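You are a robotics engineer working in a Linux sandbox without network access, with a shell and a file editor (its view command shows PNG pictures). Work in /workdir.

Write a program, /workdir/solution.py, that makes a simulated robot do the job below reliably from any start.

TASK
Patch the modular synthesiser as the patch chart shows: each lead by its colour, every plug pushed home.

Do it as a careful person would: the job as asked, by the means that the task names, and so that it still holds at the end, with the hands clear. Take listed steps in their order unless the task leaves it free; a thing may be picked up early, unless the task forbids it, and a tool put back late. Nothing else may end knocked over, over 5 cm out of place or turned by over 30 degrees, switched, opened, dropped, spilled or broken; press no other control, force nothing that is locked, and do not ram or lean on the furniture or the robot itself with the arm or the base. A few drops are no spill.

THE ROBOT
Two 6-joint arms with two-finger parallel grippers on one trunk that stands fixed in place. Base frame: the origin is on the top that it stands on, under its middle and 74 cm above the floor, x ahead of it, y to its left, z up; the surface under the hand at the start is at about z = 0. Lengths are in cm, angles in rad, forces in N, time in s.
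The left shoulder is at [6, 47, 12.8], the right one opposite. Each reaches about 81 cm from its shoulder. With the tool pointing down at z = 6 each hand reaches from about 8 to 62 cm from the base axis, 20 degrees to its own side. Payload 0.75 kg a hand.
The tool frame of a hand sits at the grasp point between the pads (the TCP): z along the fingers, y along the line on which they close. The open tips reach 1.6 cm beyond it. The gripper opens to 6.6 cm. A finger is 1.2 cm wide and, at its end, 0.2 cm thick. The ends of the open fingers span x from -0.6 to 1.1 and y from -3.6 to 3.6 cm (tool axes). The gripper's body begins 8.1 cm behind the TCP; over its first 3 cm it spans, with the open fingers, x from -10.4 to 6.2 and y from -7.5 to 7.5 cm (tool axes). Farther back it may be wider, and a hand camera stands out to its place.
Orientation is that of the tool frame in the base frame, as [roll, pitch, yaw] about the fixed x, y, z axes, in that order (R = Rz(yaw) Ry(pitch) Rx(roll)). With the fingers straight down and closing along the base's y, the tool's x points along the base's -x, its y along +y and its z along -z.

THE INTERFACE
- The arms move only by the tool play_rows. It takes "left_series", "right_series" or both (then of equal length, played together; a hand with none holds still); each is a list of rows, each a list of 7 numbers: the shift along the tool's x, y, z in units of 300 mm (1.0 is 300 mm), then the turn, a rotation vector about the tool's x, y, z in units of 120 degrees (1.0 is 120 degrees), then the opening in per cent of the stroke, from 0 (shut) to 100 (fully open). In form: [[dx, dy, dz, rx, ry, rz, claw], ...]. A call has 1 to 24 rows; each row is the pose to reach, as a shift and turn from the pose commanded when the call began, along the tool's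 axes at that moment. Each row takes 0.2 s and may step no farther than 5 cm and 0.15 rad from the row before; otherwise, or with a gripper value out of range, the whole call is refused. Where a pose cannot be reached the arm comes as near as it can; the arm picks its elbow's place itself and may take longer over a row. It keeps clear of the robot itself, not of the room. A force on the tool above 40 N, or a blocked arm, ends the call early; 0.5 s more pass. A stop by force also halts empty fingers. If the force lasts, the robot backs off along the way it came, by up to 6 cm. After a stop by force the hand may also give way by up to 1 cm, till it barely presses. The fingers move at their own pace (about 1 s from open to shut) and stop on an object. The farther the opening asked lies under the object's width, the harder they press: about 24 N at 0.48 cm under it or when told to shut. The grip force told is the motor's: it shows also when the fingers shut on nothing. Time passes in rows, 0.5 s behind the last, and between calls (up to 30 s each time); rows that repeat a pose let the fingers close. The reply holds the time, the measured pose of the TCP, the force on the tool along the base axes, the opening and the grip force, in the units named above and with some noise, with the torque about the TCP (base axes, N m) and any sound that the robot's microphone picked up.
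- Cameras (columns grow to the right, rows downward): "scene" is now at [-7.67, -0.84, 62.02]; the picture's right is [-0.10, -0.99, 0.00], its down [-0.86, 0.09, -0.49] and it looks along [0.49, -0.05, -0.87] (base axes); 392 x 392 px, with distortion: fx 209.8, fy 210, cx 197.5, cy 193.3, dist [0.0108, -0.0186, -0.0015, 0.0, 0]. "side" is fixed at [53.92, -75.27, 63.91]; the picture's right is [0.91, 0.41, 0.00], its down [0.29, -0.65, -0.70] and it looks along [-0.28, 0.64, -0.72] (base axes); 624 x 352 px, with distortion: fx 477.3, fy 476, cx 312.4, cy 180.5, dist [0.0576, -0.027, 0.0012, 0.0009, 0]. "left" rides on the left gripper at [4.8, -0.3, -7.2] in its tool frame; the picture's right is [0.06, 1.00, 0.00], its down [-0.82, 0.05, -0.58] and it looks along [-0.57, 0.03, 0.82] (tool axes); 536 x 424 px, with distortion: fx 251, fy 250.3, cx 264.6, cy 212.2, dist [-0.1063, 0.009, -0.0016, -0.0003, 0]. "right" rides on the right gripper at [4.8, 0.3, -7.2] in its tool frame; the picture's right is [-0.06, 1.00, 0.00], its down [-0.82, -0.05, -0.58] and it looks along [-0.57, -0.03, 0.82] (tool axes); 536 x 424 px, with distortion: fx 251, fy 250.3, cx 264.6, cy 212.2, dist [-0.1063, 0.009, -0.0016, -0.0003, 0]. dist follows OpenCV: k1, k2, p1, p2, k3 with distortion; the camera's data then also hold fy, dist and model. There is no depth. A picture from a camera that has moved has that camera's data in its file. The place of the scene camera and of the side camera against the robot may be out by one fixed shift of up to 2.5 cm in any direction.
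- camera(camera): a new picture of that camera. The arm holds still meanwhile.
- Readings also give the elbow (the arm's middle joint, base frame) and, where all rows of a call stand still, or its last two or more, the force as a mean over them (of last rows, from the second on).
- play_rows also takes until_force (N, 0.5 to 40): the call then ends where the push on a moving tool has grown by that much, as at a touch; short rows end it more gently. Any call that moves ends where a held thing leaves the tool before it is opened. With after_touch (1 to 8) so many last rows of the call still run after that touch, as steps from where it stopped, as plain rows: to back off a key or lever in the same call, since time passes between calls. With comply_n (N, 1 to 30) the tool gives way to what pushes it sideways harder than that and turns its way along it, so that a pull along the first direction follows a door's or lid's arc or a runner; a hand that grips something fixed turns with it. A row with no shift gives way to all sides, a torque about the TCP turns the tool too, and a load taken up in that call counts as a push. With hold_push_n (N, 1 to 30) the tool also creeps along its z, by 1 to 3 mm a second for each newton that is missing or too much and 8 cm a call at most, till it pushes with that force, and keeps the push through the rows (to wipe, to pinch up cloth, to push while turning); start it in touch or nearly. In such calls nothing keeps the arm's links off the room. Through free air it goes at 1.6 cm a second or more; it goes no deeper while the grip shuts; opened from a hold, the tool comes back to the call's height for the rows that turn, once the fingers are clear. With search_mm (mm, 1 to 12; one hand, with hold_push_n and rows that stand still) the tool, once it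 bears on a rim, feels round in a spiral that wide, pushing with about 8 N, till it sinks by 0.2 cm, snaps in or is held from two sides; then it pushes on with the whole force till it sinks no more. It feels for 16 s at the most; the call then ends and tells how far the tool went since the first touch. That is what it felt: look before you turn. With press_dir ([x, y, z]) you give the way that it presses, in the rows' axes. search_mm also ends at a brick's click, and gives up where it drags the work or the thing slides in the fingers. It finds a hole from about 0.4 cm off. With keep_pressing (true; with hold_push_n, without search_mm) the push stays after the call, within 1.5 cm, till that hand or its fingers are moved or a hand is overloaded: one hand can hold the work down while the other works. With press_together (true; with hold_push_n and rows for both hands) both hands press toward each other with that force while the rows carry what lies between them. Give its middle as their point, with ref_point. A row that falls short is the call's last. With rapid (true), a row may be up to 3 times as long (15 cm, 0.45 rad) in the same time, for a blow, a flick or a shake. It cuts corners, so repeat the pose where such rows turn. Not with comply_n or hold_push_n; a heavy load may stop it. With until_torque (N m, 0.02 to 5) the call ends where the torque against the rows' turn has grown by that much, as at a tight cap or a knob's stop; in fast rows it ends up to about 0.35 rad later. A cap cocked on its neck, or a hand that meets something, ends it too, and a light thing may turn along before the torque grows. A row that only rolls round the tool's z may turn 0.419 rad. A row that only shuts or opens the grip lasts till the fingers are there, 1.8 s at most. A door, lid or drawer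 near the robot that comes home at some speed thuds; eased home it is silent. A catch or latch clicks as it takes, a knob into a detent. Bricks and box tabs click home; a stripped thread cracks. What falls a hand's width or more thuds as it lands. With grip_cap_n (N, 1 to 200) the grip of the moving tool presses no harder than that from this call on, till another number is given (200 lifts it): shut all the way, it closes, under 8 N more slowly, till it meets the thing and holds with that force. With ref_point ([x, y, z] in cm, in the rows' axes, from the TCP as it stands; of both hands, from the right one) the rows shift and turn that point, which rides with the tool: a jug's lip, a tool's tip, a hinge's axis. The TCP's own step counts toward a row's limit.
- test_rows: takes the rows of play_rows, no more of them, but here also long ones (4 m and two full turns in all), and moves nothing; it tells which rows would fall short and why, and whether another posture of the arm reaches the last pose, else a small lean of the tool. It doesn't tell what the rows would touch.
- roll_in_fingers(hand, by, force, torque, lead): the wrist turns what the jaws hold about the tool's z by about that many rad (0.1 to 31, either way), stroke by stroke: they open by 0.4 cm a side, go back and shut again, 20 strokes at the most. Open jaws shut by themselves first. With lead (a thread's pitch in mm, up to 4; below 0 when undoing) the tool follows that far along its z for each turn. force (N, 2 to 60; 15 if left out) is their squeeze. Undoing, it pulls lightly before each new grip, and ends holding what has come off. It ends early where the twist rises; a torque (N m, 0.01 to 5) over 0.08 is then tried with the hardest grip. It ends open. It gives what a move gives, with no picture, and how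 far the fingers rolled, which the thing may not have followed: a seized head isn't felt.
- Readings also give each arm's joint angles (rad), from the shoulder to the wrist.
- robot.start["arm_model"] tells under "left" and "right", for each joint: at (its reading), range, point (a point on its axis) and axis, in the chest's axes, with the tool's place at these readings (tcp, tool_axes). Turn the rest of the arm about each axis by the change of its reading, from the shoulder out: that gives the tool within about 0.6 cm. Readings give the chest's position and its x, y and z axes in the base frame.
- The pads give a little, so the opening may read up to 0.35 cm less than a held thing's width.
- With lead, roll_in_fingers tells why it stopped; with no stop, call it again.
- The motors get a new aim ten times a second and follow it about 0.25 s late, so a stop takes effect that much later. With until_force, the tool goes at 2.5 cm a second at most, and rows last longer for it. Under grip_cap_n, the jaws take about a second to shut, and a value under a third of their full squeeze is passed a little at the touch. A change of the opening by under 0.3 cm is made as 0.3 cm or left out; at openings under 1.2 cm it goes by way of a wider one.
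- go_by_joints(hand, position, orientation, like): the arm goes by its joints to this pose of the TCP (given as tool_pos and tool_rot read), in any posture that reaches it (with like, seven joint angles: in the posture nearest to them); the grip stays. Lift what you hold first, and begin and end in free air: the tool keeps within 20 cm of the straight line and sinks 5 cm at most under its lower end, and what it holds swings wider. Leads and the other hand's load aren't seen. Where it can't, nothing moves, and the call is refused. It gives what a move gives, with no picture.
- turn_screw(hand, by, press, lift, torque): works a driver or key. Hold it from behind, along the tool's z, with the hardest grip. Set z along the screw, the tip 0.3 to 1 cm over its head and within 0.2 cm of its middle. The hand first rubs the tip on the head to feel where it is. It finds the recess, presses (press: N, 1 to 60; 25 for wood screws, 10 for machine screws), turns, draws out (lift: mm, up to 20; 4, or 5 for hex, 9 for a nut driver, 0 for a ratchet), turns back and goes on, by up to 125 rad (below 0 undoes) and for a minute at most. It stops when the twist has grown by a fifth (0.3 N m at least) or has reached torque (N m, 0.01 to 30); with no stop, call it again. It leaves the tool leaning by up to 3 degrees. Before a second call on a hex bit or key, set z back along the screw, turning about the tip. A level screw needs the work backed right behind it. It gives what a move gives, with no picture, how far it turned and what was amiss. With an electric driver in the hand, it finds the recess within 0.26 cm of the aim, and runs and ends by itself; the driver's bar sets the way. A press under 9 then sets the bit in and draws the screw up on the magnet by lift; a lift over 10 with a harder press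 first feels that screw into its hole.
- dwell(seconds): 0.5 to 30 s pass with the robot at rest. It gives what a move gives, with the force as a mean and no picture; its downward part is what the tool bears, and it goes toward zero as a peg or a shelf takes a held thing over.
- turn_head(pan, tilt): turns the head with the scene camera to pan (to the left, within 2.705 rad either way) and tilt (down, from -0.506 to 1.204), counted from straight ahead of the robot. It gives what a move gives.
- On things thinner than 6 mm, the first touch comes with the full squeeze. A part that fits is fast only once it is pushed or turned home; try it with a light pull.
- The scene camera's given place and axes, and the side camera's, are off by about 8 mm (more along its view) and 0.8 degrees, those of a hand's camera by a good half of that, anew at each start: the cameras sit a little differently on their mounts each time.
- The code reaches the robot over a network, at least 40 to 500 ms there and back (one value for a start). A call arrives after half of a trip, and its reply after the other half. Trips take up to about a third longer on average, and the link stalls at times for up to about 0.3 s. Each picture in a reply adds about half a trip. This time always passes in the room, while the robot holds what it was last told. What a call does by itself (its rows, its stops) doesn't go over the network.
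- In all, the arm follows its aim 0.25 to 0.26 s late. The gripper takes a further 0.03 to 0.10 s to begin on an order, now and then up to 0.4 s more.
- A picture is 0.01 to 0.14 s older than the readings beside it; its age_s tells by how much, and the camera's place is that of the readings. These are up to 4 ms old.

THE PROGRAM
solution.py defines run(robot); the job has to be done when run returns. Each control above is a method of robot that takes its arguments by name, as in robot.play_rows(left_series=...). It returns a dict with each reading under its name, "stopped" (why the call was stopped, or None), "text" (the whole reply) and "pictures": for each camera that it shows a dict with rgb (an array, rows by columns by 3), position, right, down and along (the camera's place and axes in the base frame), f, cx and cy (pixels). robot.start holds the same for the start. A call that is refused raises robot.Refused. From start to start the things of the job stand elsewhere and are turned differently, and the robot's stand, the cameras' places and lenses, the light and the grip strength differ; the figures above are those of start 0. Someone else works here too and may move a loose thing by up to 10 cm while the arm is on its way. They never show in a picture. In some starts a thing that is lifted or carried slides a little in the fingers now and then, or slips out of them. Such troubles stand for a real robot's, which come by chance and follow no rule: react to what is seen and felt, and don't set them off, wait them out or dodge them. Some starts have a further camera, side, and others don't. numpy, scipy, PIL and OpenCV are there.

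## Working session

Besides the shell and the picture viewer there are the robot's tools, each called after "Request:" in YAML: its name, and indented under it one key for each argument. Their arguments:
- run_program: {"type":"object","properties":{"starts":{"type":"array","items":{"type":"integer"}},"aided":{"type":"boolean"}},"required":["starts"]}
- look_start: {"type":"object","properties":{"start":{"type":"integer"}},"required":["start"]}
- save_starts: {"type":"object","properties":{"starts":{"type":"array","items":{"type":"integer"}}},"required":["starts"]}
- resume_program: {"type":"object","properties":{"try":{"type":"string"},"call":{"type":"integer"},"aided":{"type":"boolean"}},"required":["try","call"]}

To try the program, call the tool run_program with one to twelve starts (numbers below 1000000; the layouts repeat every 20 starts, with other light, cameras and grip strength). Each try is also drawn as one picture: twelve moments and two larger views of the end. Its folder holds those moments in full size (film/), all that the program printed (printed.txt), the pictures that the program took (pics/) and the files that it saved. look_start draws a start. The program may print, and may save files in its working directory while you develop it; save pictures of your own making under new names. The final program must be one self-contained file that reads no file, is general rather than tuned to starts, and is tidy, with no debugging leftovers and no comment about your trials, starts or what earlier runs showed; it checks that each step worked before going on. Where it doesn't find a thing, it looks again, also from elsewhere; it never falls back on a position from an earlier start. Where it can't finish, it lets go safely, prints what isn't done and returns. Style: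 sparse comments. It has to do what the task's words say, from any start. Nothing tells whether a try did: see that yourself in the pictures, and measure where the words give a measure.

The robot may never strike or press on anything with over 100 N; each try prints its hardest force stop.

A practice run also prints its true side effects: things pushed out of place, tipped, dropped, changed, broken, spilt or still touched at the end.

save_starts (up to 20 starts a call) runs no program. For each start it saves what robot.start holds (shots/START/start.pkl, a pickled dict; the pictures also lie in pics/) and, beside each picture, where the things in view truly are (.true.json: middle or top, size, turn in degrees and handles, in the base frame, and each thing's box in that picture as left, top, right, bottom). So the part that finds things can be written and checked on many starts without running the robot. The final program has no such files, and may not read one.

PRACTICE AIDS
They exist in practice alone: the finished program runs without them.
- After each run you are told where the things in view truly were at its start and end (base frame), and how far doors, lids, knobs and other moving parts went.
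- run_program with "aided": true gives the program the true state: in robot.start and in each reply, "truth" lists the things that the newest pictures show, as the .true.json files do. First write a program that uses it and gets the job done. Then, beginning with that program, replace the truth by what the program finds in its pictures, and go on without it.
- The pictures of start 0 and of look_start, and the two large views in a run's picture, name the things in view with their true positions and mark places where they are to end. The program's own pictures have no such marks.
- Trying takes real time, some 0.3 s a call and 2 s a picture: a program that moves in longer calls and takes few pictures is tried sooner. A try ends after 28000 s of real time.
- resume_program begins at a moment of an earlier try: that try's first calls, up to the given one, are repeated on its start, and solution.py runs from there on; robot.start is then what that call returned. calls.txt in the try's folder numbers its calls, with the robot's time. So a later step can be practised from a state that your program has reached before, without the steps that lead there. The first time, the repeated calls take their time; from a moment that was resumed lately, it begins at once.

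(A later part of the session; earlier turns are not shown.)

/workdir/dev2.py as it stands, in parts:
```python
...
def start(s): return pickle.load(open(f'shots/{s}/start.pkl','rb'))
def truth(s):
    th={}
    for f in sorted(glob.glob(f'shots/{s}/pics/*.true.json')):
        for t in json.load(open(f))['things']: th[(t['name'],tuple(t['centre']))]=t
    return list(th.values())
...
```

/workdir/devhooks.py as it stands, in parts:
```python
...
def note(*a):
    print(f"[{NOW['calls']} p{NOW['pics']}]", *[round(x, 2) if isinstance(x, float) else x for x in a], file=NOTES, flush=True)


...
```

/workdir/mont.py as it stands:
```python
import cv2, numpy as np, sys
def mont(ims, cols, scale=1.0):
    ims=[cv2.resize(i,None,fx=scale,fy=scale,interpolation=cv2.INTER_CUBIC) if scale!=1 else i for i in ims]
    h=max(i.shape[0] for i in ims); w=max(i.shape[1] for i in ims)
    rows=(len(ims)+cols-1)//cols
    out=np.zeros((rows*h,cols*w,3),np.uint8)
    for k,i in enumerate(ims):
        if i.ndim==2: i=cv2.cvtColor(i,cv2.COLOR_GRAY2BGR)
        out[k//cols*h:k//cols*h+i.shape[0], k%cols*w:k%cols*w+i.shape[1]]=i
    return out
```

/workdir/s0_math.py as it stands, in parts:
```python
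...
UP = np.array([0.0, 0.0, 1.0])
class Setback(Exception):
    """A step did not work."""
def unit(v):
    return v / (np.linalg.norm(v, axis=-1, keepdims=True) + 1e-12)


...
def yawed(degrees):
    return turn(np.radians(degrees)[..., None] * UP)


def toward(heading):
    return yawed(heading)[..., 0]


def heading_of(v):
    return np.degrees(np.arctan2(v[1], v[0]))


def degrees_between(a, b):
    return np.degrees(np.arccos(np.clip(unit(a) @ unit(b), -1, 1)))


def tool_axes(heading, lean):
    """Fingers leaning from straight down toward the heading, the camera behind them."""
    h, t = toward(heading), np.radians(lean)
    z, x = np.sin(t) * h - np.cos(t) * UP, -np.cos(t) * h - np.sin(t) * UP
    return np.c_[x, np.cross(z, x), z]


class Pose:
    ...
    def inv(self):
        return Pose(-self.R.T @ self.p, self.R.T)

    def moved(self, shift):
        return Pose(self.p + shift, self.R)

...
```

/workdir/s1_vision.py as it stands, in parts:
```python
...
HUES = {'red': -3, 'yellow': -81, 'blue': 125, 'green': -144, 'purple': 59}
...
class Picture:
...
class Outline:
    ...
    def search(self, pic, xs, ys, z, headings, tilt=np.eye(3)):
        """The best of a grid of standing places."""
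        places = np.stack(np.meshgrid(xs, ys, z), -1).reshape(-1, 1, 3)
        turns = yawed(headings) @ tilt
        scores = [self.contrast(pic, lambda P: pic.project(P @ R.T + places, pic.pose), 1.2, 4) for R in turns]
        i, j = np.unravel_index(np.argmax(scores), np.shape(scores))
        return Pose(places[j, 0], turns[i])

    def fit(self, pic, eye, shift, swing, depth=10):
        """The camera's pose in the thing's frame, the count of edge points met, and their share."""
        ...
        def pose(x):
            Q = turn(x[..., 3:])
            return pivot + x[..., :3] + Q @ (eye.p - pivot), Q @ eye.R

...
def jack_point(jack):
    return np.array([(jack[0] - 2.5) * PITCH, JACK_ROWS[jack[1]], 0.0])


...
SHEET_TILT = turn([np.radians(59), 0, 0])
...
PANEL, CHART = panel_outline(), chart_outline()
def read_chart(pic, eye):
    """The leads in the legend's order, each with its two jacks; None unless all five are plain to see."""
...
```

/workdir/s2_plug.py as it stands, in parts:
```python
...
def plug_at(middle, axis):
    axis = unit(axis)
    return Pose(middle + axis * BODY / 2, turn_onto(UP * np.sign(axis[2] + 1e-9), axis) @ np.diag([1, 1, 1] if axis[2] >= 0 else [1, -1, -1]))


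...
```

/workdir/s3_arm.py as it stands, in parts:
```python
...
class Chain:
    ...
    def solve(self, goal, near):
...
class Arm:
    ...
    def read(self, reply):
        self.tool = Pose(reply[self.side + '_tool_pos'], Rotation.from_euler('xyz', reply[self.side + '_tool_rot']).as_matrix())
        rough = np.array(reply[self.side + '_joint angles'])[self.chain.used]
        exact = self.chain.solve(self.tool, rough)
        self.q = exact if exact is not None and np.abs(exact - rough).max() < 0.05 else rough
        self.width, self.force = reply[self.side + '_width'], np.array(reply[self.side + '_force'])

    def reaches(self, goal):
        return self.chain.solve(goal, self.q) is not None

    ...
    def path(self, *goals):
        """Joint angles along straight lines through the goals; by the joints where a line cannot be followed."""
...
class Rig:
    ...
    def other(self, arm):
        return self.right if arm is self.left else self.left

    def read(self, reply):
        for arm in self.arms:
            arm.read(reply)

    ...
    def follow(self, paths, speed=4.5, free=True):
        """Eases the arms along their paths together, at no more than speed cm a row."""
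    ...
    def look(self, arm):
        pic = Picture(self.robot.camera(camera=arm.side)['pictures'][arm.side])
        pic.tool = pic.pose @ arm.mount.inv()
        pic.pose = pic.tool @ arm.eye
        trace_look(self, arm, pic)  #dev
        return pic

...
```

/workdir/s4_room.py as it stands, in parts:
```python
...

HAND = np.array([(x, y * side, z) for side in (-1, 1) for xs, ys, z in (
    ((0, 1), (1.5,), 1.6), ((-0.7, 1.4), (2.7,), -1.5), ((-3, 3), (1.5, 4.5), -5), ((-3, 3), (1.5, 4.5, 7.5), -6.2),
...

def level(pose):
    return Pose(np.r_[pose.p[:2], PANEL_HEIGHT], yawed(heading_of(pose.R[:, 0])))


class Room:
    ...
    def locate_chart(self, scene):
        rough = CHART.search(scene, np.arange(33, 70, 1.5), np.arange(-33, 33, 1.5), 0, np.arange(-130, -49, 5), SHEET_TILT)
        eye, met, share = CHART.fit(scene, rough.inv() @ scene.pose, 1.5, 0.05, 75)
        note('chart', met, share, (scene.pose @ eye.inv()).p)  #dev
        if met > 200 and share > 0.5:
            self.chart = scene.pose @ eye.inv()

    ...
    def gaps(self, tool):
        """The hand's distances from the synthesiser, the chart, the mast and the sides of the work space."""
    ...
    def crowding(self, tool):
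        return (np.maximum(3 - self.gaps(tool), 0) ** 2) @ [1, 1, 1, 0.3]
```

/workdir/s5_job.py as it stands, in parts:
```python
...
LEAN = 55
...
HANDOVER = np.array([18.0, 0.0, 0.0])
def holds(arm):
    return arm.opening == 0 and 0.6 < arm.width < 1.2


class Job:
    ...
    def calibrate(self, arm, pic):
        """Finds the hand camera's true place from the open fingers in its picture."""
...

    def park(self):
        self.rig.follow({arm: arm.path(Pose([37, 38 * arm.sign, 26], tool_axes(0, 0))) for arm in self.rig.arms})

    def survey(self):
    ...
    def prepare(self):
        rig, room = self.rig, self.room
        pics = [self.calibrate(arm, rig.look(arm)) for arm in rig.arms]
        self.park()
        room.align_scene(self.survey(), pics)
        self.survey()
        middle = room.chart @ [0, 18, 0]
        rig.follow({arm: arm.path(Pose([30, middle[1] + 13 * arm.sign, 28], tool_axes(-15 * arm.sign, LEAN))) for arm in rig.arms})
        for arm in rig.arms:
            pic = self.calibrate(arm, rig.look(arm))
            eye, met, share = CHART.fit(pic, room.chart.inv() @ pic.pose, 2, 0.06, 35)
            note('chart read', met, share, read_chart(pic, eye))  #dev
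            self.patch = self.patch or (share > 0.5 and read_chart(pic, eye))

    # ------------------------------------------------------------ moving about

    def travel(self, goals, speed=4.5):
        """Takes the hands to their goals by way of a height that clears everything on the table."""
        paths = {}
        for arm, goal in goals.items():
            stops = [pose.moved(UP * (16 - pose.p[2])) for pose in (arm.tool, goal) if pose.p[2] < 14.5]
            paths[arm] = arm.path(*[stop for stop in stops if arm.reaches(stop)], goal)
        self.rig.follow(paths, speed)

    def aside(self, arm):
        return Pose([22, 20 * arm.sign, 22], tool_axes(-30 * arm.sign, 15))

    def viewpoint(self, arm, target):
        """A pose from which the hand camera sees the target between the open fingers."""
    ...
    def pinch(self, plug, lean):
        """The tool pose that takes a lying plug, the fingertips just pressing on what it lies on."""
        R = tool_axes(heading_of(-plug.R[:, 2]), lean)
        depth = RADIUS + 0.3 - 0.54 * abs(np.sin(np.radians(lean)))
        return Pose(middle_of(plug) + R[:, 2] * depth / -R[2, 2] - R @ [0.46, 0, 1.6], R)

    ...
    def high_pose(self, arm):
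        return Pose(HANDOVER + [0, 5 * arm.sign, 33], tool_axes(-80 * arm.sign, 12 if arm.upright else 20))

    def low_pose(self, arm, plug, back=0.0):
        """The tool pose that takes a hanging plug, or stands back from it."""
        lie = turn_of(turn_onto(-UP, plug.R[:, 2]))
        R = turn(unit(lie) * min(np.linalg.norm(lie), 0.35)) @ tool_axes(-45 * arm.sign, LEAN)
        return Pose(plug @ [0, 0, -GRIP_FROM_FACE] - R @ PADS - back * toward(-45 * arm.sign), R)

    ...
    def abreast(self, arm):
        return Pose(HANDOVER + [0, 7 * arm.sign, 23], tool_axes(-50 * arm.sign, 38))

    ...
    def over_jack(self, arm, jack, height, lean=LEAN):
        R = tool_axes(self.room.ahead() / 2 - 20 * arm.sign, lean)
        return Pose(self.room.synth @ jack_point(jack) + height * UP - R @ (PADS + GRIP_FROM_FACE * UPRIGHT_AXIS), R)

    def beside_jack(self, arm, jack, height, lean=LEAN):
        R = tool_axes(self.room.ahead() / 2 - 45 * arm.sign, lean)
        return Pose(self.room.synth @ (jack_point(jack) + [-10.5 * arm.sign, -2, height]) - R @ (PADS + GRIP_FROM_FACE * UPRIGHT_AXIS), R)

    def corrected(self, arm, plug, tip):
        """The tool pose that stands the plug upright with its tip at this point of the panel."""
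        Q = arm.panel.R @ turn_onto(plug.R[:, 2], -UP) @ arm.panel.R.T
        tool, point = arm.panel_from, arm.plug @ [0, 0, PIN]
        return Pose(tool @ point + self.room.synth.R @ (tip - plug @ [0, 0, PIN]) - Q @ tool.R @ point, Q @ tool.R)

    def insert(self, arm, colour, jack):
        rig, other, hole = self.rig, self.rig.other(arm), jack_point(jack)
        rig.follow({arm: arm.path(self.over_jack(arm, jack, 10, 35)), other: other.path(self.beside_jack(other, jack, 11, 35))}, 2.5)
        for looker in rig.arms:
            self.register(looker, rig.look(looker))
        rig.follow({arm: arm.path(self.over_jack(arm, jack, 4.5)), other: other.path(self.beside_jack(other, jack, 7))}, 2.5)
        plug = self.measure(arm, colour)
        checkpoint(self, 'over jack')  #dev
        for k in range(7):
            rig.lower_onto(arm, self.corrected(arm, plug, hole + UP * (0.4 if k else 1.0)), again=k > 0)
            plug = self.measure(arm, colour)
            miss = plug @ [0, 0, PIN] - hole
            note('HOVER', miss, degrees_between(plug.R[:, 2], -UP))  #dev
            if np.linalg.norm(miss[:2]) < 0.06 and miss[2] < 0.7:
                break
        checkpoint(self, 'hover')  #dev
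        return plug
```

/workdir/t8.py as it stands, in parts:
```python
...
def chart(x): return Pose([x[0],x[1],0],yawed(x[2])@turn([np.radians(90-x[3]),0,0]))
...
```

```bash
cd /workdir && cat build.py devhooks.py e2.py dev2.py show.py
```

```text
import sys,glob,re,base64
args=sys.argv[1:]
src=''.join(open(f).read() for f in sorted(glob.glob('s[0-9]_*.py')))
if args and args[0]=='final':
    src=''.join(l for l in src.splitlines(True) if not l.rstrip().endswith('#dev'))
else:
    src+=open('devhooks.py').read()
    for a in args:
        if a.endswith('.py'): src+='\n'+open(a).read()
        elif ':' in a:
            r,c=a.split(':'); f=glob.glob(f'runs/{r}*/state_{c}.pkl')[0]
            src+=f'\nSTATE=({c},{base64.b64encode(open(f,"rb").read())!r})\n'
compile(src,'solution.py','exec'); open('solution.py','w').write(src); print(len(src.splitlines()),'lines')


import pickle, time, os, traceback
np.set_printoptions(precision=2, suppress=True, linewidth=220)
LOG = []
NOTES = open('notes.txt', 'w')
NOW = dict(t=0, calls=0, pics=0, truth=[])


def note(*a):
    print(f"[{NOW['calls']} p{NOW['pics']}]", *[round(x, 2) if isinstance(x, float) else x for x in a], file=NOTES, flush=True)


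def trace_play(rig, aims, reply):
    for arm in aims:
        LOG.append(dict(call=NOW['calls'], side=arm.side, aim=arm.aim, q=arm.q, force=arm.force, width=arm.width, sag=arm.sag,
                        mean=reply.get(arm.side + '_mean force'), moment=reply[arm.side + '_moment'], p=arm.tool.p, R=arm.tool.R))
    extra = [l for l in reply['text'].split('\n') if not l.startswith(('left_', 'right_', 'chest', 'head', 't:', 'left joints', 'right joints'))]
    if extra:
        note('TEXT', extra)


def trace_look(rig, arm, pic):
    pic.number = NOW['pics']
    LOG.append(dict(call=NOW['calls'], pic=NOW['pics'], look=arm.side, eye=(pic.pose.p, pic.pose.R), tool=(pic.tool.p, pic.tool.R), truth=NOW['truth']))


def mark(pic, px, colour=(0, 255, 0)):
    LOG.append(dict(pic=getattr(pic, 'number', 0), marks=(px.astype('f4'), colour)))


def mark_plug(pic, eye, plug):
    mark(pic, pic.project(np.r_[silhouette(plug.p, plug.R[:, 2], eye)[0], [plug @ [0, 0, PIN]]], eye), (255, 255, 0))


def true_plugs(colour):
    return [(t['centre'], t['tilt']) for t in NOW['truth'] if t['name'] == colour + ' plug']


class Counted:
    def __init__(self, robot):
        self.r, self.start, self.Refused = robot, robot.start, robot.Refused

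    def __getattr__(self, name):
        def call(**kw):
            o = getattr(self.r, name)(**kw)
            NOW['calls'] += 1
            NOW['pics'] += name == 'camera'
            NOW['t'] = o.get('t', NOW['t'])
            if o.get('truth') and name == 'camera':
                NOW['truth'] = o['truth']
            return o
        return call


def checkpoint(job, label):
    robot, job.rig.robot = job.rig.robot, None
    scene = job.scene
    with open(f"state_{NOW['calls']}.pkl", 'wb') as f:
        P = pickle.Pickler(f)
        P.dump(flatten(job, {}))
    job.rig.robot = robot
    note('CHECKPOINT', label, 't', NOW['t'])


def flatten(o, seen):
    if isinstance(o, Picture):
        return {'__pic': {**o.data, 'position': o.pose.p}}
    if type(o).__name__ in ('Pose', 'Arm', 'Chain', 'Rig', 'Job', 'Room'):
        if id(o) not in seen:
            seen[id(o)] = d = {'__cls': type(o).__name__}
            d.update({k: flatten(v, seen) for k, v in vars(o).items()})
        return seen[id(o)]
    if isinstance(o, (list, tuple)):
        return type(o)(flatten(v, seen) for v in o)
    if isinstance(o, dict):
        return {k: flatten(v, seen) for k, v in o.items()}
    return o


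def inflate(o, seen):
    if isinstance(o, dict) and '__pic' in o:
        return Picture(o['__pic'])
    if isinstance(o, dict) and '__cls' in o:
        if id(o) not in seen:
            seen[id(o)] = x = object.__new__(globals()[o['__cls']])
            x.__dict__.update({k: inflate(v, seen) for k, v in o.items() if k != '__cls'})
        return seen[id(o)]
    if isinstance(o, (list, tuple)):
        return type(o)(inflate(v, seen) for v in o)
    if isinstance(o, dict):
        return {k: inflate(v, seen) for k, v in o.items()}
    return o


real_run = globals().get('run')


def run(robot):
    robot = Counted(robot)
    t0 = time.time()
    try:
        if 'STATE' in globals():
            import base64
            NOW['calls'] = STATE[0]
            job = inflate(pickle.loads(base64.b64decode(STATE[1])), {})
            job.rig.robot = robot
            resumed(job)
        else:
            (globals().get('experiment') or real_run)(robot)
    except Exception:
        note(traceback.format_exc())
        print(traceback.format_exc().splitlines()[-1])
    finally:
        note('t', NOW['t'], 'real time', time.time() - t0, 'cpu', time.process_time())
        pickle.dump(LOG, open('log.pkl', 'wb'))
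def experiment(robot):
    job=Job(robot); rig=job.rig; job.prepare(); checkpoint(job,'prepared')
    a=job.pick('red',lead_places(job.scene,'red',job.room.chart)[0]); b=rig.other(a); checkpoint(job,'picked')
    job.take(b,'red'); checkpoint(job,'taken')
    job.swap(a); rig.survey(); job.take(a,'red'); checkpoint(job,'taken2')
    rig.follow({x:x.path(x.tool.blend(job.abreast(x),.4).moved([0,1.5*x.sign,0]),job.abreast(x)) for x in rig.arms},2.5); rig.survey()
    job.insert(rig.right,'red',(1,0)); rig.survey()
import json,pickle,glob,time,sys,os
from mont import mont
for _f in sorted(glob.glob('s[0-9]_*.py')): exec(compile(open(_f).read(),_f,'exec'))
np.set_printoptions(precision=3,suppress=True,linewidth=200)
def load(path):
    j=json.load(open(path.replace('.png','.json')))
    j={k:(np.array(v,float) if isinstance(v,list) else v) for k,v in j.items()}
    j['rgb']=cv2.imread(path)[:,:,::-1].copy()
    return Picture(j)
def start(s): return pickle.load(open(f'shots/{s}/start.pkl','rb'))
def truth(s):
    th={}
    for f in sorted(glob.glob(f'shots/{s}/pics/*.true.json')):
        for t in json.load(open(f))['things']: th[(t['name'],tuple(t['centre']))]=t
    return list(th.values())
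def toolpose(o,n): return Pose(o[n+'_tool_pos'],Rotation.from_euler('xyz',o[n+'_tool_rot']).as_matrix())
def canvas(pic,sc=1.5,gamma=.75):
    im=cv2.resize(pic.data['rgb'][:,:,::-1],None,fx=sc,fy=sc,interpolation=cv2.INTER_CUBIC); return (255*(im/255.)**gamma).astype('uint8')
def dots(im,px,sc,c=(0,255,0),r=1):
    for x in np.reshape(px,(-1,2)): cv2.circle(im,tuple(int(v) for v in np.clip(((x+.5)*sc-.5)*8,-9e4,9e4).round()),int(r*8),c,-1,cv2.LINE_AA,3)
def rundir(r): return sorted(glob.glob('runs/*'),key=os.path.getmtime)[-1] if r=='last' else sorted(glob.glob(f'runs/{r}*'))[0]
def picfiles(r): return [None]+[f for f in sorted(glob.glob(rundir(r)+'/pics/*.png'),key=lambda f:int(f.split('/')[-1].split('_')[0])) if '/000_' not in f]
def runlog(r): return pickle.load(open(rundir(r)+'/log.pkl','rb'))
def runpic(r,k):
    pic=load(picfiles(r)[k])
    for e in runlog(r):
        if e.get('pic')==k and 'look' in e: pic.pose,pic.tool,pic.truth=Pose(*e['eye']),Pose(*e['tool']),e['truth']
    return pic
exec(open('dev2.py').read())
r=sys.argv[1]; cols=int(sys.argv[2]); sc=float(sys.argv[3]); F=picfiles(r); ks=[]
for a in sys.argv[4:]:
    a=[int(x) for x in a.split('-')]; ks+=range(a[0],min(a[-1],len(F)-1)+1)
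marks={}
if os.path.exists(rundir(r)+'/log.pkl'):
    for e in runlog(r):
        if 'marks' in e: marks.setdefault(e['pic'],[]).append(e['marks'])
ims=[]
for k in ks:
    i=cv2.imread(F[k]); i=cv2.resize((255*(i/255.)**0.75).astype('uint8'),None,fx=sc,fy=sc,interpolation=cv2.INTER_CUBIC if sc>1 else cv2.INTER_AREA)
    for px,c in marks.get(k,[]): dots(i,px,sc,c,.6)
    if os.environ.get('TOP'): i=i[:int(int(os.environ['TOP'])*sc)].copy()
    cv2.putText(i,f"p{k} {F[k].split('_')[-1][:-4]}",(4,16),0,0.55,(0,255,255),1); ims.append(i)
cv2.imwrite('v/a.png',mont(ims,cols))
```

```bash
cd /workdir && python3 - <<'E'
s=open('s5_job.py').read()
a=s.index("        middle = room.chart @ [0, 18, 0]\n"); b=s.index("    # ------------------------------------------------------------ moving about")
s=s[:a]+'''        self.study_chart()

    def study_chart(self):
        rig, room = self.rig, self.room
        middle = room.chart @ [0, 18, 0]
        for x, aside in ((30, 0), (26, 8), (33, -8)):
            for arm in sorted(rig.arms, key=lambda arm: -arm.sign * (middle[1] + aside)):
                place = np.array([x, middle[1] + aside, 29])
                tool = Pose(place, tool_axes(heading_of(middle - place), LEAN))
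                if arm.reaches(tool):
                    self.travel({arm: tool, rig.other(arm): self.parked(rig.other(arm))})
                    pic = self.calibrate(arm, rig.look(arm))
                    eye, _, share = CHART.fit(pic, room.chart.inv() @ pic.pose, 2, 0.06, 35)
                    self.patch = share > 0.5 and read_chart(pic, eye)
                    note('chart read', share, self.patch)  #dev
                    if self.patch:
                        return
                    break
        raise Setback('the chart cannot be read')

'''+s[b:]
s=s.replace('''    def park(self):
        self.rig.follow({arm: arm.path(Pose([37, 38 * arm.sign, 26], tool_axes(0, 0))) for arm in self.rig.arms})
''','''    def parked(self, arm):
        return Pose([37, 38 * arm.sign, 26], tool_axes(0, 0))

    def park(self):
        self.travel({arm: self.parked(arm) for arm in self.rig.arms})
''')
open('s5_job.py','w').write(s)
E
python3 build.py e2.py
```

```text
1082 lines
```

Request:
run_program:
  starts: [0]
  aided: true

```text
start 0: the program ran to its end; ended at 10 s after 7 calls; force stops 0; side effects: none; picture: runs/008_start0/film.png
truly, at the start (base frame, cm): red synth lead middle [29.1, 23.5, 0.2]; red plug middle [21.3, 22.4, 0.5], turned 112.0 degrees; red plug middle [22.6, 19.0, 0.5], turned 112.0 degrees; yellow synth lead middle [21.3, -23.7, 0.2]; yellow plug middle [13.4, -23.0, 0.5], turned 98.0 degrees; yellow plug middle [13.9, -26.6, 0.5], turned 98.0 degrees; blue synth lead middle [48.4, 27.7, 0.2]; blue plug middle [41.3, 31.3, 0.5], turned 77.0 degrees; blue plug middle [40.5, 27.8, 0.5], turned 76.0 degrees; green synth lead middle [47.9, -41.6, 0.2]; green plug middle [42.3, -36.0, 0.5], turned 58.0 degrees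; green plug middle [40.4, -39.1, 0.5], turned 58.0 degrees; purple synth lead middle [49.4, 23.9, 0.4]; purple plug middle [41.4, 23.4, 0.5], turned 105.0 degrees; purple plug middle [42.5, 20.3, 0.5], turned 104.0 degrees; modular synthesiser middle [30.2, -3.7, 3.1], turned -77.0 degrees
truly, at the end (base frame, cm): red synth lead middle [29.1, 23.5, 0.2]; red plug middle [21.3, 22.4, 0.5], turned 112.0 degrees; red plug middle [22.6, 19.0, 0.5], turned 112.0 degrees; yellow synth lead middle [21.3, -23.7, 0.2]; yellow plug middle [13.4, -23.0, 0.5], turned 98.0 degrees; yellow plug middle [13.9, -26.6, 0.5], turned 98.0 degrees; blue synth lead middle [48.4, 27.7, 0.2]; blue plug middle [41.3, 31.3, 0.5], turned 77.0 degrees; blue plug middle [40.5, 27.8, 0.5], turned 76.0 degrees; green synth lead middle [47.9, -41.6, 0.2]; green plug middle [42.3, -36.0, 0.5], turned 58.0 degrees; green plug middle [40.4, -39.1, 0.5], turned 58.0 degrees; purple synth lead middle [49.4, 23.9, 0.4]; purple plug middle [41.4, 23.4, 0.5], turned 105.0 degrees; purple plug middle [42.5, 20.3, 0.5], turned 104.0 degrees; modular synthesiser middle [30.2, -3.7, 3.1], turned -77.0 degrees
<run_path>.Setback: the right hand cannot reach [ 22. -20.  22.]
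```

```bash
cd /workdir && cat > t11.py <<'E'
exec(open('dev2.py').read())
st=start(0); arm=Arm(st,'left'); ch=arm.chain
print(ch.points, ch.low, ch.high)
print(st['arm_model']['left']['range'])
sh=ch.points[0]
for lean in (-30,-15,0,15,35,55):
  row=[]
  for z in (1.5,8,16,23,34):
    ok=[r for r in range(10,80) if ch.solve(Pose([sh[0]+r*np.cos(-1),sh[1]+r*np.sin(-1),z],tool_axes(np.degrees(-1),lean)),ch.zero) is not None]
    row.append((z,min(ok,default=0),max(ok,default=0)))
  print(lean,row)
for q2 in (-0.2,-0.3,-0.39):
    q=ch.zero.copy(); q[1]=q2
    print(q2, ch.pose(q).p)
E
python3 t11.py; cat runs/008*/notes.txt | cut -c1-250
```

```text
[[ 5.99 47.02  7.99]
 [ 5.99 47.02 12.79]
 [13.85 37.18 40.66]
 [26.3  21.6  42.22]
 [32.53 13.82 43.  ]
 [32.41 13.95 32.53]] [-2.984 -0.2    0.25  -2.984  0.2   -2.984] [2.984 1.152 3.037 2.984 2.129 2.984]
[[-3.05433, 3.05433], [-1.81514, 1.22173], [0.0, 0.0], [0.03491, 3.10669], [-3.05433, 3.05433], [-1.8326, 2.19911], [-3.05433, 3.05433]]
-30 [(1.5, 10, 49), (8, 14, 48), (16, 19, 43), (23, 20, 35), (34, 0, 0)]
-15 [(1.5, 15, 54), (8, 21, 53), (16, 24, 50), (23, 25, 45), (34, 0, 0)]
0 [(1.5, 21, 59), (8, 26, 58), (16, 29, 55), (23, 30, 52), (34, 28, 42)]
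15 [(1.5, 25, 64), (8, 31, 63), (16, 34, 61), (23, 36, 58), (34, 34, 50)]
35 [(1.5, 50, 71), (8, 35, 70), (16, 40, 68), (23, 42, 65), (34, 41, 58)]
55 [(1.5, 72, 75), (8, 69, 76), (16, 59, 75), (23, 45, 72), (34, 47, 67)]
-0.2 [27.284 20.372 39.628]
-0.3 [25.505 22.598 42.899]
-0.39 [23.736 24.811 45.587]
[1 p1] fingers left 0.98 [-0.24  0.37  0.41]
[2 p2] fingers right 0.94 [-0.62  0.34  0.18]
[4 p3] synth 228 0.93 [31.91 -4.54  4.1 ]
[4 p3] chart 477 0.95 [ 50.68 -12.41  -0.73]
[4 p3] aligned [array([29.25, -4.54,  5.3 ]), array([29.91, -3.99,  5.2 ])] [-2.33  0.28  0.7 ]
[5 p4] synth 230 0.94 [29.79 -4.33  4.5 ]
[5 p4] chart 472 0.94 [ 48.41 -12.13  -0.08]
[7 p5] fingers right 0.4 [-0.47  0.42  0.19]
[7 p5] chart read 0.81 {'red': [(0, 0), (1, 0)], 'yellow': [(0, 1), (2, 0)], 'blue': [(1, 1), (3, 0)], 'green': [(3, 1), (4, 0)], 'purple': [(2, 1), (4, 1)]}
[7 p5] CHECKPOINT prepared t 9.5
[7 p5] Traceback (most recent call last):
  File "solution.py", line 1068, in run
    (globals().get('experiment') or real_run)(robot)
    ~~~~~~~~~~~~~~~~~~~~~~~~~~~~~~~~~~~~~~~~~^^^^^^^
  File "solution.py", line 1078, in experiment
    a=job.pick('red',lead_places(job.scene,'red',job.room.chart)[0]); b=rig.other(a); checkpoint(job,'picked')
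  File "solution.py", line 807, in pick
    self.travel({arm: self.viewpoint(arm, place), other: self.aside(other)})
    ~~~~~~~~~~~^^^^^^^^^^^^^^^^^^^^^^^^^^^^^^^^^^^^^^^^^^^^^^^^^^^^^^^^^^^^^
  File "solution.py", line 744, in travel
    paths[arm] = arm.path(*[stop for stop in stops if arm.reaches(stop)], goal)
                 ~~~~~~~~^^^^^^^^^^^^^^^^^^^^^^^^^^^^^^^^^^^^^^^^^^^^^^^^^^^^^^
  File "solution.py", line 505, in path
    leg = list(np.linspace(path[-1], self.joints(goal, path[-1]), 2 * len(parts) + 1))
                                     ~~~~~~~~~~~^^^^^^^^^^^^^^^^
  File "solution.py", line 488, in joints
    raise Setback(f'the {self.side} hand cannot reach {goal.p.round(1)}')
<run_path>.Setback: the right hand cannot reach [ 22. -20.  22.]

[7 p5] t 9.5 real time 15.24 cpu 3.54
```

```bash
cd /workdir && python3 - <<'E'
s=open('s5_job.py').read()
s=s.replace("Pose([22, 20 * arm.sign, 22], tool_axes(-30 * arm.sign, 15))","Pose([27, 17 * arm.sign, 22], tool_axes(-40 * arm.sign, 5))")
open('s5_job.py','w').write(s)
E
cat > t12.py <<'E'
exec(open('dev2.py').read())
def note(*a): pass
class R: pass
for s in range(20):
    r=R(); r.start=start(s); job=Job(r); T=truth(s)
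    sy=[t for t in T if 'synthesiser' in t['name']][0]
    if s==0: print(sy,[t for t in T if 'plug' in t['name']][0])
    sc=Picture(r.start['pictures']['scene'])
    job.room.locate_chart(sc)
    job.room.synth=Pose([*sy['centre'][:2],4.8],yawed(sy['turn'] if 'turn' in sy else sy['yaw']))
    out=[]
    for c in HUES:
        ps=[t for t in T if t['name']==c+' plug']
        res=[]
        for t in ps:
            h=(t.get('turn',t.get('yaw'))+90)
            ax=toward(h); ax=ax*(-np.sign(ax[0]))
            plug=plug_at(np.array(t['centre']),ax)
            arm=job.rig.left if t['centre'][1]>0 else job.rig.right
            o=[]
            for lean in (0,10,-10,20,-20,30,-30):
                tool=job.pinch(plug,lean)
                if job.room.gaps(tool)[:3].min()>0 and all(arm.reaches(tool.moved(u*UP)) for u in (0,7)): o.append((round(job.room.crowding(tool)+(lean/18)**2,1),lean))
            try: job.viewpoint(arm,np.array(t['centre'])); v=''
            except Setback: v='NOVIEW'
            res.append((min(o) if o else ('NONE',np.round(t['centre'][:2]).tolist()),v))
        out.append(c[0]+':'+' '.join(f'{a[0]}/{a[1]}{v}' for a,v in res))
    print(s,' | '.join(out))
E
python3 t12.py
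```

```text
{'name': 'modular synthesiser', 'centre': [30.2, -3.7, 3.1], 'size': [32.9, 14.4, 6.2], 'yaw': -77.0, 'tilt': 0, 'foot_top_z': [0.0, 6.2], 'box': [298, 68, 393, 200]} {'name': 'red plug', 'centre': [21.3, 22.4, 0.5], 'size': [1.0, 1.0, 5.0], 'yaw': 112.0, 'tilt': 90, 'foot_top_z': [0.0, 1.0], 'box': [344, 59, 364, 64]}
0 r:0.0/0 2.9/0 | y:0.5/-10 4.6/-20 | b:0.0/0 0.0/0 | g:0.4/0 3.7/20 | p:0.0/0 0.0/0Traceback (most recent call last):
  File "/workdir/t12.py", line 23, in <module>
    if job.room.gaps(tool)[:3].min()>0 and all(arm.reaches(tool.moved(u*UP)) for u in (0,7)): o.append((round(job.room.crowding(tool)+(lean/18)**2,1),lean))
       ~~~~~~~~~~~~~^^^^^^
  File "s4_room.py", line 64, in gaps
    box_distance(self.chart.inv() @ points, [-21, -9, -15], [21, 29.7, 0]),
                 ^^^^^^^^^^^^^^
AttributeError: 'NoneType' object has no attribute 'inv'
```

```bash
cd /workdir && python3 - <<'E'
s=open('t12.py').read()
s=s.replace("    job.room.locate_chart(sc)\n","""    rough = CHART.search(sc, np.arange(33, 70, 1.5), np.arange(-33, 33, 1.5), 0, np.arange(-130, -49, 5), SHEET_TILT)
    eye, met, share = CHART.fit(sc, rough.inv() @ sc.pose, 1.5, 0.05, 75); job.room.chart=sc.pose@eye.inv(); print(job.room.chart.p.round(),met,end=' ')
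""")
open('t12.py','w').write(s)
E
python3 t12.py
```

```text
{'name': 'modular synthesiser', 'centre': [30.2, -3.7, 3.1], 'size': [32.9, 14.4, 6.2], 'yaw': -77.0, 'tilt': 0, 'foot_top_z': [0.0, 6.2], 'box': [298, 68, 393, 200]} {'name': 'red plug', 'centre': [21.3, 22.4, 0.5], 'size': [1.0, 1.0, 5.0], 'yaw': 112.0, 'tilt': 90, 'foot_top_z': [0.0, 1.0], 'box': [344, 59, 364, 64]}
[ 51. -12.  -1.] 381 0 r:0.0/0 2.9/0 | y:0.5/-10 4.6/-20 | b:0.0/0 0.0/0 | g:0.4/0 3.7/20 | p:0.0/0 0.0/0
[50. -2. -1.] 242 1 r:0.8/-10 2.7/-20 | y:0.0/0 0.6/-10 | b:0.3/10 0.5/10 | g:0.0/0 0.0/0 | p:2.9/20 7.5/10
[48. -8.  1.] 332 2 r:0.0/0 0.0/0 | y:0.0/0 0.0/0 | b:0.0/0 0.0/0 | g:1.6/10 0.3/10 | p:0.3/-10 0.8/-10
[51. -8.  1.] 262 3 r:0.0/0 0.3/10 | y:0.0/0 0.0/0 | b:0.0/0 0.0/0 | g:0.3/-10 1.8/-10 | p:0.0/0 0.5/10
[48. -9. -1.] 361 4 r:0.0/0 0.0/0 | y:0.0/0 0.0/0 | b:0.0/0 0.0/0 | g:0.0/0 0.0/0 | p:2.1/20 6.4/10
[52. -9.  1.] 348 5 r:0.0/0 0.0/0 | y:0.0/0 0.0/0 | b:0.0/0 0.0/0 | g:0.3/-10 0.3/-10 | p:0.0/0 1.4/10
[ 51. -20.   1.] 326 6 r:0.0/0 0.0/0 | y:2.9/0 0.8/-10 | b:0.0/0 0.0/0 | g:0.0/0 0.5/0 | p:0.0/0 7.9/20
[ 46. -14.  -0.] 319 7 r:0.0/0 0.0/0 | y:0.0/0 0.0/0 | b:0.3/-10 0.0/0 | g:0.0/0 0.0/0 | p:0.0/0 2.0/-10
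[ 43. -10.   1.] 354 8 r:0.0/0 0.1/0 | y:0.0/0 0.3/-10 | b:0.0/0 0.0/0 | g:0.3/0 0.1/0 | p:6.5/10 NONE/[48.0, 15.0]
[ 52. -13.  -1.] 345 9 r:0.0/0 0.0/0 | y:5.0/20 1.6/10 | b:1.2/-20 0.3/-10 | g:0.4/0 6.4/-10 | p:0.0/0 0.0/0
[43. -3.  0.] 341 10 r:0.0/0 0.0/0 | y:3.8/30 1.2/10 | b:4.0/-20 0.3/0 | g:0.0/0 0.0/0 | p:6.0/20 NONE/[44.0, 23.0]
[52.  1. -0.] 316 11 r:0.3/-10 0.0/0 | y:0.0/0 0.0/0 | b:0.0/0 0.0/0 | g:0.0/0 0.3/-10 | p:0.1/0 1.0/-10
[48. -8.  1.] 276 12 r:0.4/10 1.2/20 | y:0.0/0 0.6/-10 | b:0.0/0 0.0/0 | g:2.7/0 0.0/0 | p:0.1/0 3.9/20
[48. -9. -0.] 304 13 r:0.0/0 0.3/10 | y:0.0/0 0.0/0 | b:0.0/0 0.0/0 | g:0.0/0 0.0/0 | p:1.9/0 5.7/10
[48. -9. -2.] 300 14 r:0.5/10 1.2/20 | y:0.0/0 0.0/0 | b:0.0/0 0.0/0 | g:0.3/-10 1.2/-20 | p:0.0/0 2.0/-10
[ 47. -13.  -0.] 334 15 r:0.0/0 0.0/0 | y:0.0/0 0.0/0 | b:0.0/0 0.0/0 | g:0.0/0 0.3/-10 | p:0.0/0 0.0/0
[ 51. -10.  -1.] 293 16 r:0.0/0 0.0/0 | y:0.1/0 0.2/0 | b:0.0/0 0.0/0 | g:0.3/-10 0.3/-10 | p:0.0/0 1.3/-10
[ 50. -11.  -0.] 303 17 r:0.0/0 0.0/0 | y:1.3/10 0.3/10 | b:0.0/0 | g:1.2/-20 1.7/-20 | p:0.0/0 0.2/0
[ 53. -12.   0.] 290 18 r:0.3/-10 1.3/0 | y:0.0/0 0.0/0 | b:3.0/10 0.0/0 | g:2.0/-10 0.1/0 | p:0.7/10
[50. -7.  0.] 296 19 r:0.0/0 0.0/0 | y:3.6/20 0.7/10 | b:0.0/0 0.0/0 | g:7.9/10 0.3/10 | p:0.3/10 1.7/10
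```

```bash
cd /workdir && cat > t13.py <<'E'
exec(open('dev2.py').read())
def note(*a): pass
class R: pass
r=R(); r.start=start(0); job=Job(r); job.room.synth=Pose([30.2,-3.7,4.8],yawed(-77.))
for arm in job.rig.arms:
  for up in (False,True):
    arm.upright=up
    pl=lambda z:plug_at(HANDOVER+UP*z,-UP)
    P=dict(aside=job.aside(arm),high=job.high_pose(arm),low8=job.low_pose(arm,pl(14.5),8),low0=job.low_pose(arm,pl(14.5)),low8b=job.low_pose(arm,pl(17.5),8),low0b=job.low_pose(arm,pl(17.5)),ab=job.abreast(arm),
     down=Pose(HANDOVER + [0, 2 * arm.sign, 19], tool_axes(-45 * arm.sign, LEAN)),oj=job.over_jack(arm,(1,0),10,35),oj2=job.over_jack(arm,(1,0),0),bj=job.beside_jack(arm,(1,0),11,35),bj2=job.beside_jack(arm,(1,0),7))
    if up: 
      for k,p in P.items(): print(arm.side,k,p.p,arm.chain.solve(p,arm.q))
E
python3 t13.py; python3 build.py e2.py
```

```text
left aside [27. 17. 22.] [ 0.973 -0.032  1.639 -0.024  1.452  0.276]
left high [18.  5. 33.] [ 1.281  0.204  0.971  0.024  1.76  -0.109]
left low8 [12.158  5.842 15.622] [ 1.751 -0.042  2.173 -1.23   0.796  1.793]
left low0 [17.815  0.185 15.622] [ 1.563  0.11   1.979 -1.221  0.658  1.653]
left low8b [12.158  5.842 18.622] [ 1.751 -0.094  2.118 -1.136  0.836  1.657]
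left low0b [17.815  0.185 18.622] [ 1.563  0.065  1.927 -1.109  0.697  1.51 ]
left ab [18.  7. 23.] [ 1.437 -0.156  1.881 -0.44   0.883  0.753]
left down [18.  2. 19.] [ 1.557  0.005  1.989 -1.111  0.691  1.508]
left oj [29.149  3.611 17.165] [ 1.284  0.252  1.548 -0.595  1.087  1.262]
left oj2 [28.328  3.808  7.222] [ 1.409  0.397  1.88  -1.274  0.91   2.047]
left bj [24.728 13.166 18.165] None
left bj2 [24.067 13.691 14.222] None
right aside [ 27. -17.  22.] [ 0.972 -0.033  1.64  -0.024  1.452  0.275]
right high [18. -5. 33.] [ 1.281  0.202  0.973  0.024  1.759 -0.109]
right low8 [12.158 -5.842 15.622] [ 1.751 -0.043  2.174 -1.23   0.796  1.793]
right low0 [17.815 -0.185 15.622] [ 1.563  0.109  1.981 -1.221  0.658  1.653]
right low8b [12.158 -5.842 18.622] [ 1.751 -0.095  2.119 -1.136  0.836  1.658]
right low0b [17.815 -0.185 18.622] [ 1.563  0.064  1.928 -1.11   0.697  1.51 ]
right ab [18. -7. 23.] [ 1.437 -0.157  1.882 -0.44   0.883  0.753]
right down [18. -2. 19.] [ 1.557  0.003  1.99  -1.111  0.691  1.508]
right oj [29.104  4.007 17.165] [ 1.297  0.43   1.276 -0.509  1.057  1.003]
right oj2 [28.349  3.63   7.222] [ 1.394  0.502  1.693 -1.303  0.75   1.869]
right bj [29.359 -6.478 18.165] [ 1.095  0.022  1.824 -0.174  0.703  0.294]
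right bj2 [28.833 -7.139 14.222] None
1082 lines
```

```bash
cd /workdir && python3 - <<'E'
s=open('s4_room.py').read()
a=s.index("HAND = np.array"); b=s.index("def level(")
s=s[:a]+'''HAND_BOXES = np.array([[[-0.3, -1.7, -1.5], [1.1, 1.7, 1.6]], [[-0.7, -2.7, -5], [1.4, 2.7, -1.5]],
                       [[-3, -4.5, -6.2], [3, 4.5, -5]], [[-3, -7.5, -9], [3, 7.5, -6.2]],
                       [[3, -2.1, -10], [6.2, 2.1, -7.5]], [[-10.4, -2.2, -12], [-3, 2.2, -9.3]],
                       [[-3.5, -3.5, -20], [3.5, 3.5, -9]]])
HAND = np.concatenate([np.stack(np.meshgrid(*np.linspace(low, high, 3).T), -1).reshape(-1, 3) for low, high in HAND_BOXES])


def box_distance(points, low, high):
    outside = np.maximum(low - points, points - high)
    return (np.linalg.norm(np.maximum(outside, 0), axis=-1) + np.minimum(outside.max(-1), 0)).min()


def hand_distance(tool, points):
    return box_distance((tool.inv() @ points)[:, None], HAND_BOXES[:, 0], HAND_BOXES[:, 1])


def hands_apart(a, b):
    return min(hand_distance(a, b @ HAND), hand_distance(b, a @ HAND))


'''+s[b:]
open('s4_room.py','w').write(s)
s=open('s5_job.py').read()
a=s.index("    def beside_jack"); b=s.index("    def corrected")
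s=s[:a]+'''    def watch_pose(self, arm, jack, worker):
        """A pose from which the hand camera sees, from the side, the plug that the other hand brings to the jack."""
        target = self.room.synth @ (jack_point(jack) + 2 * UP)
        along = heading_of(worker.R[:, 2])
        options = []
        for heading in along - arm.sign * np.arange(20, 111, 15):
            for lean in (15, 25, 35, 45, 55):
                R = tool_axes(heading, lean)
                for sight in unit(np.array([[-0.35, -0.5, 1], [0.35, -0.5, 1]])) @ (R @ arm.eye.R).T:
                    across = abs(np.sin(np.radians(heading_of(sight) - along)))
                    for distance in (14, 17, 20, 23):
                        tool = Pose(target - distance * sight - R @ arm.eye.p, R)
                        cost = distance / (across + 0.01) / np.sqrt(np.linalg.norm(sight[:2]))
                        if tool.p[2] > 13 and (np.linalg.norm(tool.p - worker.p) < 13 or not holds(arm)):
                            options.append((cost, tool))
        for _, tool in sorted(options, key=lambda option: option[0]):
            if (min(hands_apart(tool, worker.moved(up * UP)) for up in (0, 5)) > 2.5 and self.room.gaps(tool).min() > 2.5
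                    and arm.reaches(tool) and arm.reaches(tool.moved(3 * UP))):
                note('watch', _, tool.p, heading_of(tool.R[:, 2]), degrees_between(tool.R[:, 2], -UP))  #dev
                return tool
        raise Setback('no place to watch from')

'''+s[b:]
s=s.replace('''        rig.follow({arm: arm.path(self.over_jack(arm, jack, 10, 35)), other: other.path(self.beside_jack(other, jack, 11, 35))}, 2.5)
''','''        watch = self.watch_pose(other, jack, self.over_jack(arm, jack, 0))
        rig.follow({arm: arm.path(self.over_jack(arm, jack, 9, 40)), other: other.path(watch.moved(3 * UP))}, 2.5)
''').replace("other.path(self.beside_jack(other, jack, 7))","other.path(watch)")
open('s5_job.py','w').write(s)
E
cat > t13.py <<'E'
exec(open('dev2.py').read())
def note(*a): print('   ',*[np.round(x,1) if not isinstance(x,str) else x for x in a])
class R: pass
r=R(); r.start=start(0); job=Job(r)
job.room.chart=Pose([48,-12,0],yawed(-90.)@SHEET_TILT)
for syn in (Pose([30.2,-3.7,4.8],yawed(-77.)),Pose([36,4,4.8],yawed(-114.)),Pose([29,4,4.8],yawed(-100.))):
  job.room.synth=syn
  for side,jack in (('left',(0,0)),('right',(1,0)),('left',(0,1)),('right',(2,0)),('left',(3,1)),('right',(4,0)),('right',(4,1))):
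    arm=getattr(job.rig,side); o=job.rig.other(arm); o.opening=0;o.width=.84
    w=job.over_jack(arm,jack,0); t=time.time(); print(side,jack,w.p,arm.reaches(w),end='')
    try: job.watch_pose(o,jack,w)
    except Setback as e: print(e)
print(time.time()-t)
E
python3 t13.py; python3 build.py e2.py
```

```text
left (0, 0) [27.186  8.758  7.222] True    watch 19.2 [31.7  2.  13.6] 81.5 55.0
right (1, 0) [28.349  3.63   7.222] True    watch 19.2 [31.2 11.3 13.5] -68.5 55.0
left (0, 1) [23.093  7.813  7.222] True    watch 19.2 [27.6  1.1 13.6] 81.5 55.0
right (2, 0) [29.492 -1.32   7.222] True    watch 19.2 [32.3  6.3 13.5] -68.5 55.0
left (3, 1) [26.522 -7.036  7.222] True    watch 19.2 [ 31.1 -13.8  13.6] 81.5 55.0
right (4, 0) [ 31.777 -11.219   7.222] True    watch 19.2 [34.6 -3.6 13.5] -68.5 55.0
right (4, 1) [ 27.685 -12.164   7.222] True    watch 20.4 [31.  -5.7 14.5] -68.5 45.0
left (0, 0) [41.035 15.7    7.222] True    watch 19.2 [43.2  7.9 13.6] 63.0 55.0
right (1, 0) [38.931 10.884  7.222] True    watch 19.2 [44.  17.2 13.5] -87.0 55.0
left (0, 1) [37.198 17.409  7.222] True    watch 19.2 [39.4  9.6 13.6] 63.0 55.0
right (2, 0) [36.865  6.243  7.222] True    watch 19.2 [42.  12.6 13.5] -87.0 55.0
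left (3, 1) [30.999  3.486  7.222] True    watch 20.4 [33.7 -3.2 14.5] 63.0 45.0
right (4, 0) [32.733 -3.038  7.222] True    watch 19.2 [37.8  3.3 13.5] -87.0 55.0
right (4, 1) [28.896 -1.33   7.222] True    watch 19.2 [34.   5.  13.5] -87.0 55.0
left (0, 0) [31.066 16.6    7.222] True    watch 19.2 [34.2  9.1 13.6] 70.0 55.0
right (1, 0) [30.169 11.419  7.222] True    watch 19.2 [34.5 18.3 13.5] -80.0 55.0
left (0, 1) [26.93  17.33   7.222] True    watch 20.4 [30.5 11.  14.5] 70.0 45.0
right (2, 0) [29.286  6.416  7.222] True    watch 19.2 [33.6 13.3 13.5] -80.0 55.0
left (3, 1) [24.284  2.321  7.222] True    watch 20.4 [27.8 -4.  14.5] 70.0 45.0
right (4, 0) [27.522 -3.589  7.222] True    watch 19.2 [31.8  3.3 13.5] -80.0 55.0
right (4, 1) [23.386 -2.86   7.222] True    watch 19.2 [27.7  4.1 13.5] -80.0 55.0
0.01874375343322754
1111 lines
```

Request:
run_program:
  starts: [0]
  aided: true

```text
start 0: the program ran to its end; ended at 21 s after 14 calls; force stops 1, the hardest at 44 N; side effects: none; picture: runs/009_start0/film.png
truly, at the start (base frame, cm): red synth lead middle [29.1, 23.5, 0.2]; red plug middle [21.3, 22.4, 0.5], turned 112.0 degrees; red plug middle [22.6, 19.0, 0.5], turned 112.0 degrees; yellow synth lead middle [21.3, -23.7, 0.2]; yellow plug middle [13.4, -23.0, 0.5], turned 98.0 degrees; yellow plug middle [13.9, -26.6, 0.5], turned 98.0 degrees; blue synth lead middle [48.4, 27.7, 0.2]; blue plug middle [41.3, 31.3, 0.5], turned 77.0 degrees; blue plug middle [40.5, 27.8, 0.5], turned 76.0 degrees; green synth lead middle [47.9, -41.6, 0.2]; green plug middle [42.3, -36.0, 0.5], turned 58.0 degrees; green plug middle [40.4, -39.1, 0.5], turned 58.0 degrees; purple synth lead middle [49.4, 23.9, 0.4]; purple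 plug middle [41.4, 23.4, 0.5], turned 105.0 degrees; purple plug middle [42.5, 20.3, 0.5], turned 104.0 degrees; modular synthesiser middle [30.2, -3.7, 3.1], turned -77.0 degrees
truly, at the end (base frame, cm): red synth lead middle [29.1, 23.5, 0.2]; red plug middle [21.3, 22.4, 0.5], turned 112.0 degrees; red plug middle [22.6, 19.0, 0.5], turned 112.0 degrees; yellow synth lead middle [21.3, -23.7, 0.2]; yellow plug middle [13.4, -23.0, 0.5], turned 98.0 degrees; yellow plug middle [13.9, -26.6, 0.5], turned 98.0 degrees; blue synth lead middle [48.4, 27.7, 0.2]; blue plug middle [41.3, 31.3, 0.5], turned 77.0 degrees; blue plug middle [40.5, 27.8, 0.5], turned 76.0 degrees; green synth lead middle [47.9, -41.6, 0.2]; green plug middle [42.3, -36.0, 0.5], turned 58.0 degrees; green plug middle [40.4, -39.1, 0.5], turned 58.0 degrees; purple synth lead middle [49.4, 23.9, 0.4]; purple plug middle [41.4, 23.4, 0.5], turned 105.0 degrees; purple plug middle [42.5, 20.3, 0.5], turned 104.0 degrees; modular synthesiser middle [30.2, -3.7, 3.1], turned -77.0 degrees
<run_path>.Setback: a move was cut short: stopped in row 5 (left hand): the force on the tool passed its limit at 44 N (the readings are from after the stop); the commanded pose is now the measured one
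```

```bash
cd /workdir && tail -n +9 $(ls -td runs/*|head -1)/notes.txt | cut -c1-260
```

```text
[7 p5] chart read 0.82 {'red': [(0, 0), (1, 0)], 'yellow': [(0, 1), (2, 0)], 'blue': [(1, 1), (3, 0)], 'green': [(3, 1), (4, 0)], 'purple': [(2, 1), (4, 1)]}
[7 p5] CHECKPOINT prepared t 10.0
[9 p6] lying [22.68 17.3  -0.47] [-0.92 -0.4  -0.02] [[0.56], [1.0]]
[9 p6] lying [21.17 20.79 -0.51] [-0.92 -0.39 -0.02] [[0.56], [1.0]]
[9 p6] pinches [(np.float64(7.1), 0), (np.float64(0.8), 0), (np.float64(1.6), 10), (np.float64(0.6), -10), (np.float64(3.0), 20), (np.float64(1.3), -20), (np.float64(5.0), 30), (np.float64(2.8), -30)]
[11 p7] closer [21.19 21.34 -0.5 ] [-0.92 -0.4  -0.04] 0.94 [([21.3, 22.4, 0.5], 90), ([22.6, 19.0, 0.5], 90)]
[13 p8] closer [21.17 21.48 -0.15] [-0.92 -0.39 -0.05] 0.88 [([21.3, 22.4, 0.5], 90), ([22.6, 19.0, 0.5], 90)]
[14 p8] TEXT ['stops so far: 1, the hardest at 44 N', 'stopped in row 5 (left hand): the force on the tool passed its limit at 44 N (the readings are from after the stop); the commanded pose is now the measured one']
[14 p8] Traceback (most recent call last):
  File "solution.py", line 1097, in run
    (globals().get('experiment') or real_run)(robot)
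    ~~~~~~~~~~~~~~~~~~~~~~~~~~~~~~~~~~~~~~~~~^^^^^^^
  File "solution.py", line 1107, in experiment
    a=job.pick('red',lead_places(job.scene,'red',job.room.chart)[0]); b=rig.other(a); checkpoint(job,'picked')
  File "solution.py", line 829, in pick
    rig.go(arm, self.pinch(plug, lean).moved(height * UP), speed=1.2, free=height > 0)
    ~~~~~~^^^^^^^^^^^^^^^^^^^^^^^^^^^^^^^^^^^^^^^^^^^^^^^^^^^^^^^^^^^^^^^^^^^^^^^^^^^^
  File "solution.py", line 567, in go
    self.follow({arm: arm.path(*goals)}, **options)
    ~~~~~~~~~~~^^^^^^^^^^^^^^^^^^^^^^^^^^^^^^^^^^^^
  File "solution.py", line 561, in follow
    self.play({arm: np.transpose([np.interp(t * lengths[arm][-1], lengths[arm], column) for column in rows.T])
    ~~~~~~~~~^^^^^^^^^^^^^^^^^^^^^^^^^^^^^^^^^^^^^^^^^^^^^^^^^^^^^^^^^^^^^^^^^^^^^^^^^^^^^^^^^^^^^^^^^^^^^^^^^
               for arm, rows in aims.items()})
               ^^^^^^^^^^^^^^^^^^^^^^^^^^^^^^^
  File "solution.py", line 549, in play
    raise Setback(f"a move was cut short: {reply['stopped'] or 'out of reach'}")
<run_path>.Setback: a move was cut short: stopped in row 5 (left hand): the force on the tool passed its limit at 44 N (the readings are from after the stop); the commanded pose is now the measured one

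[14 p8] t 21.0 real time 25.86 cpu 4.47
```

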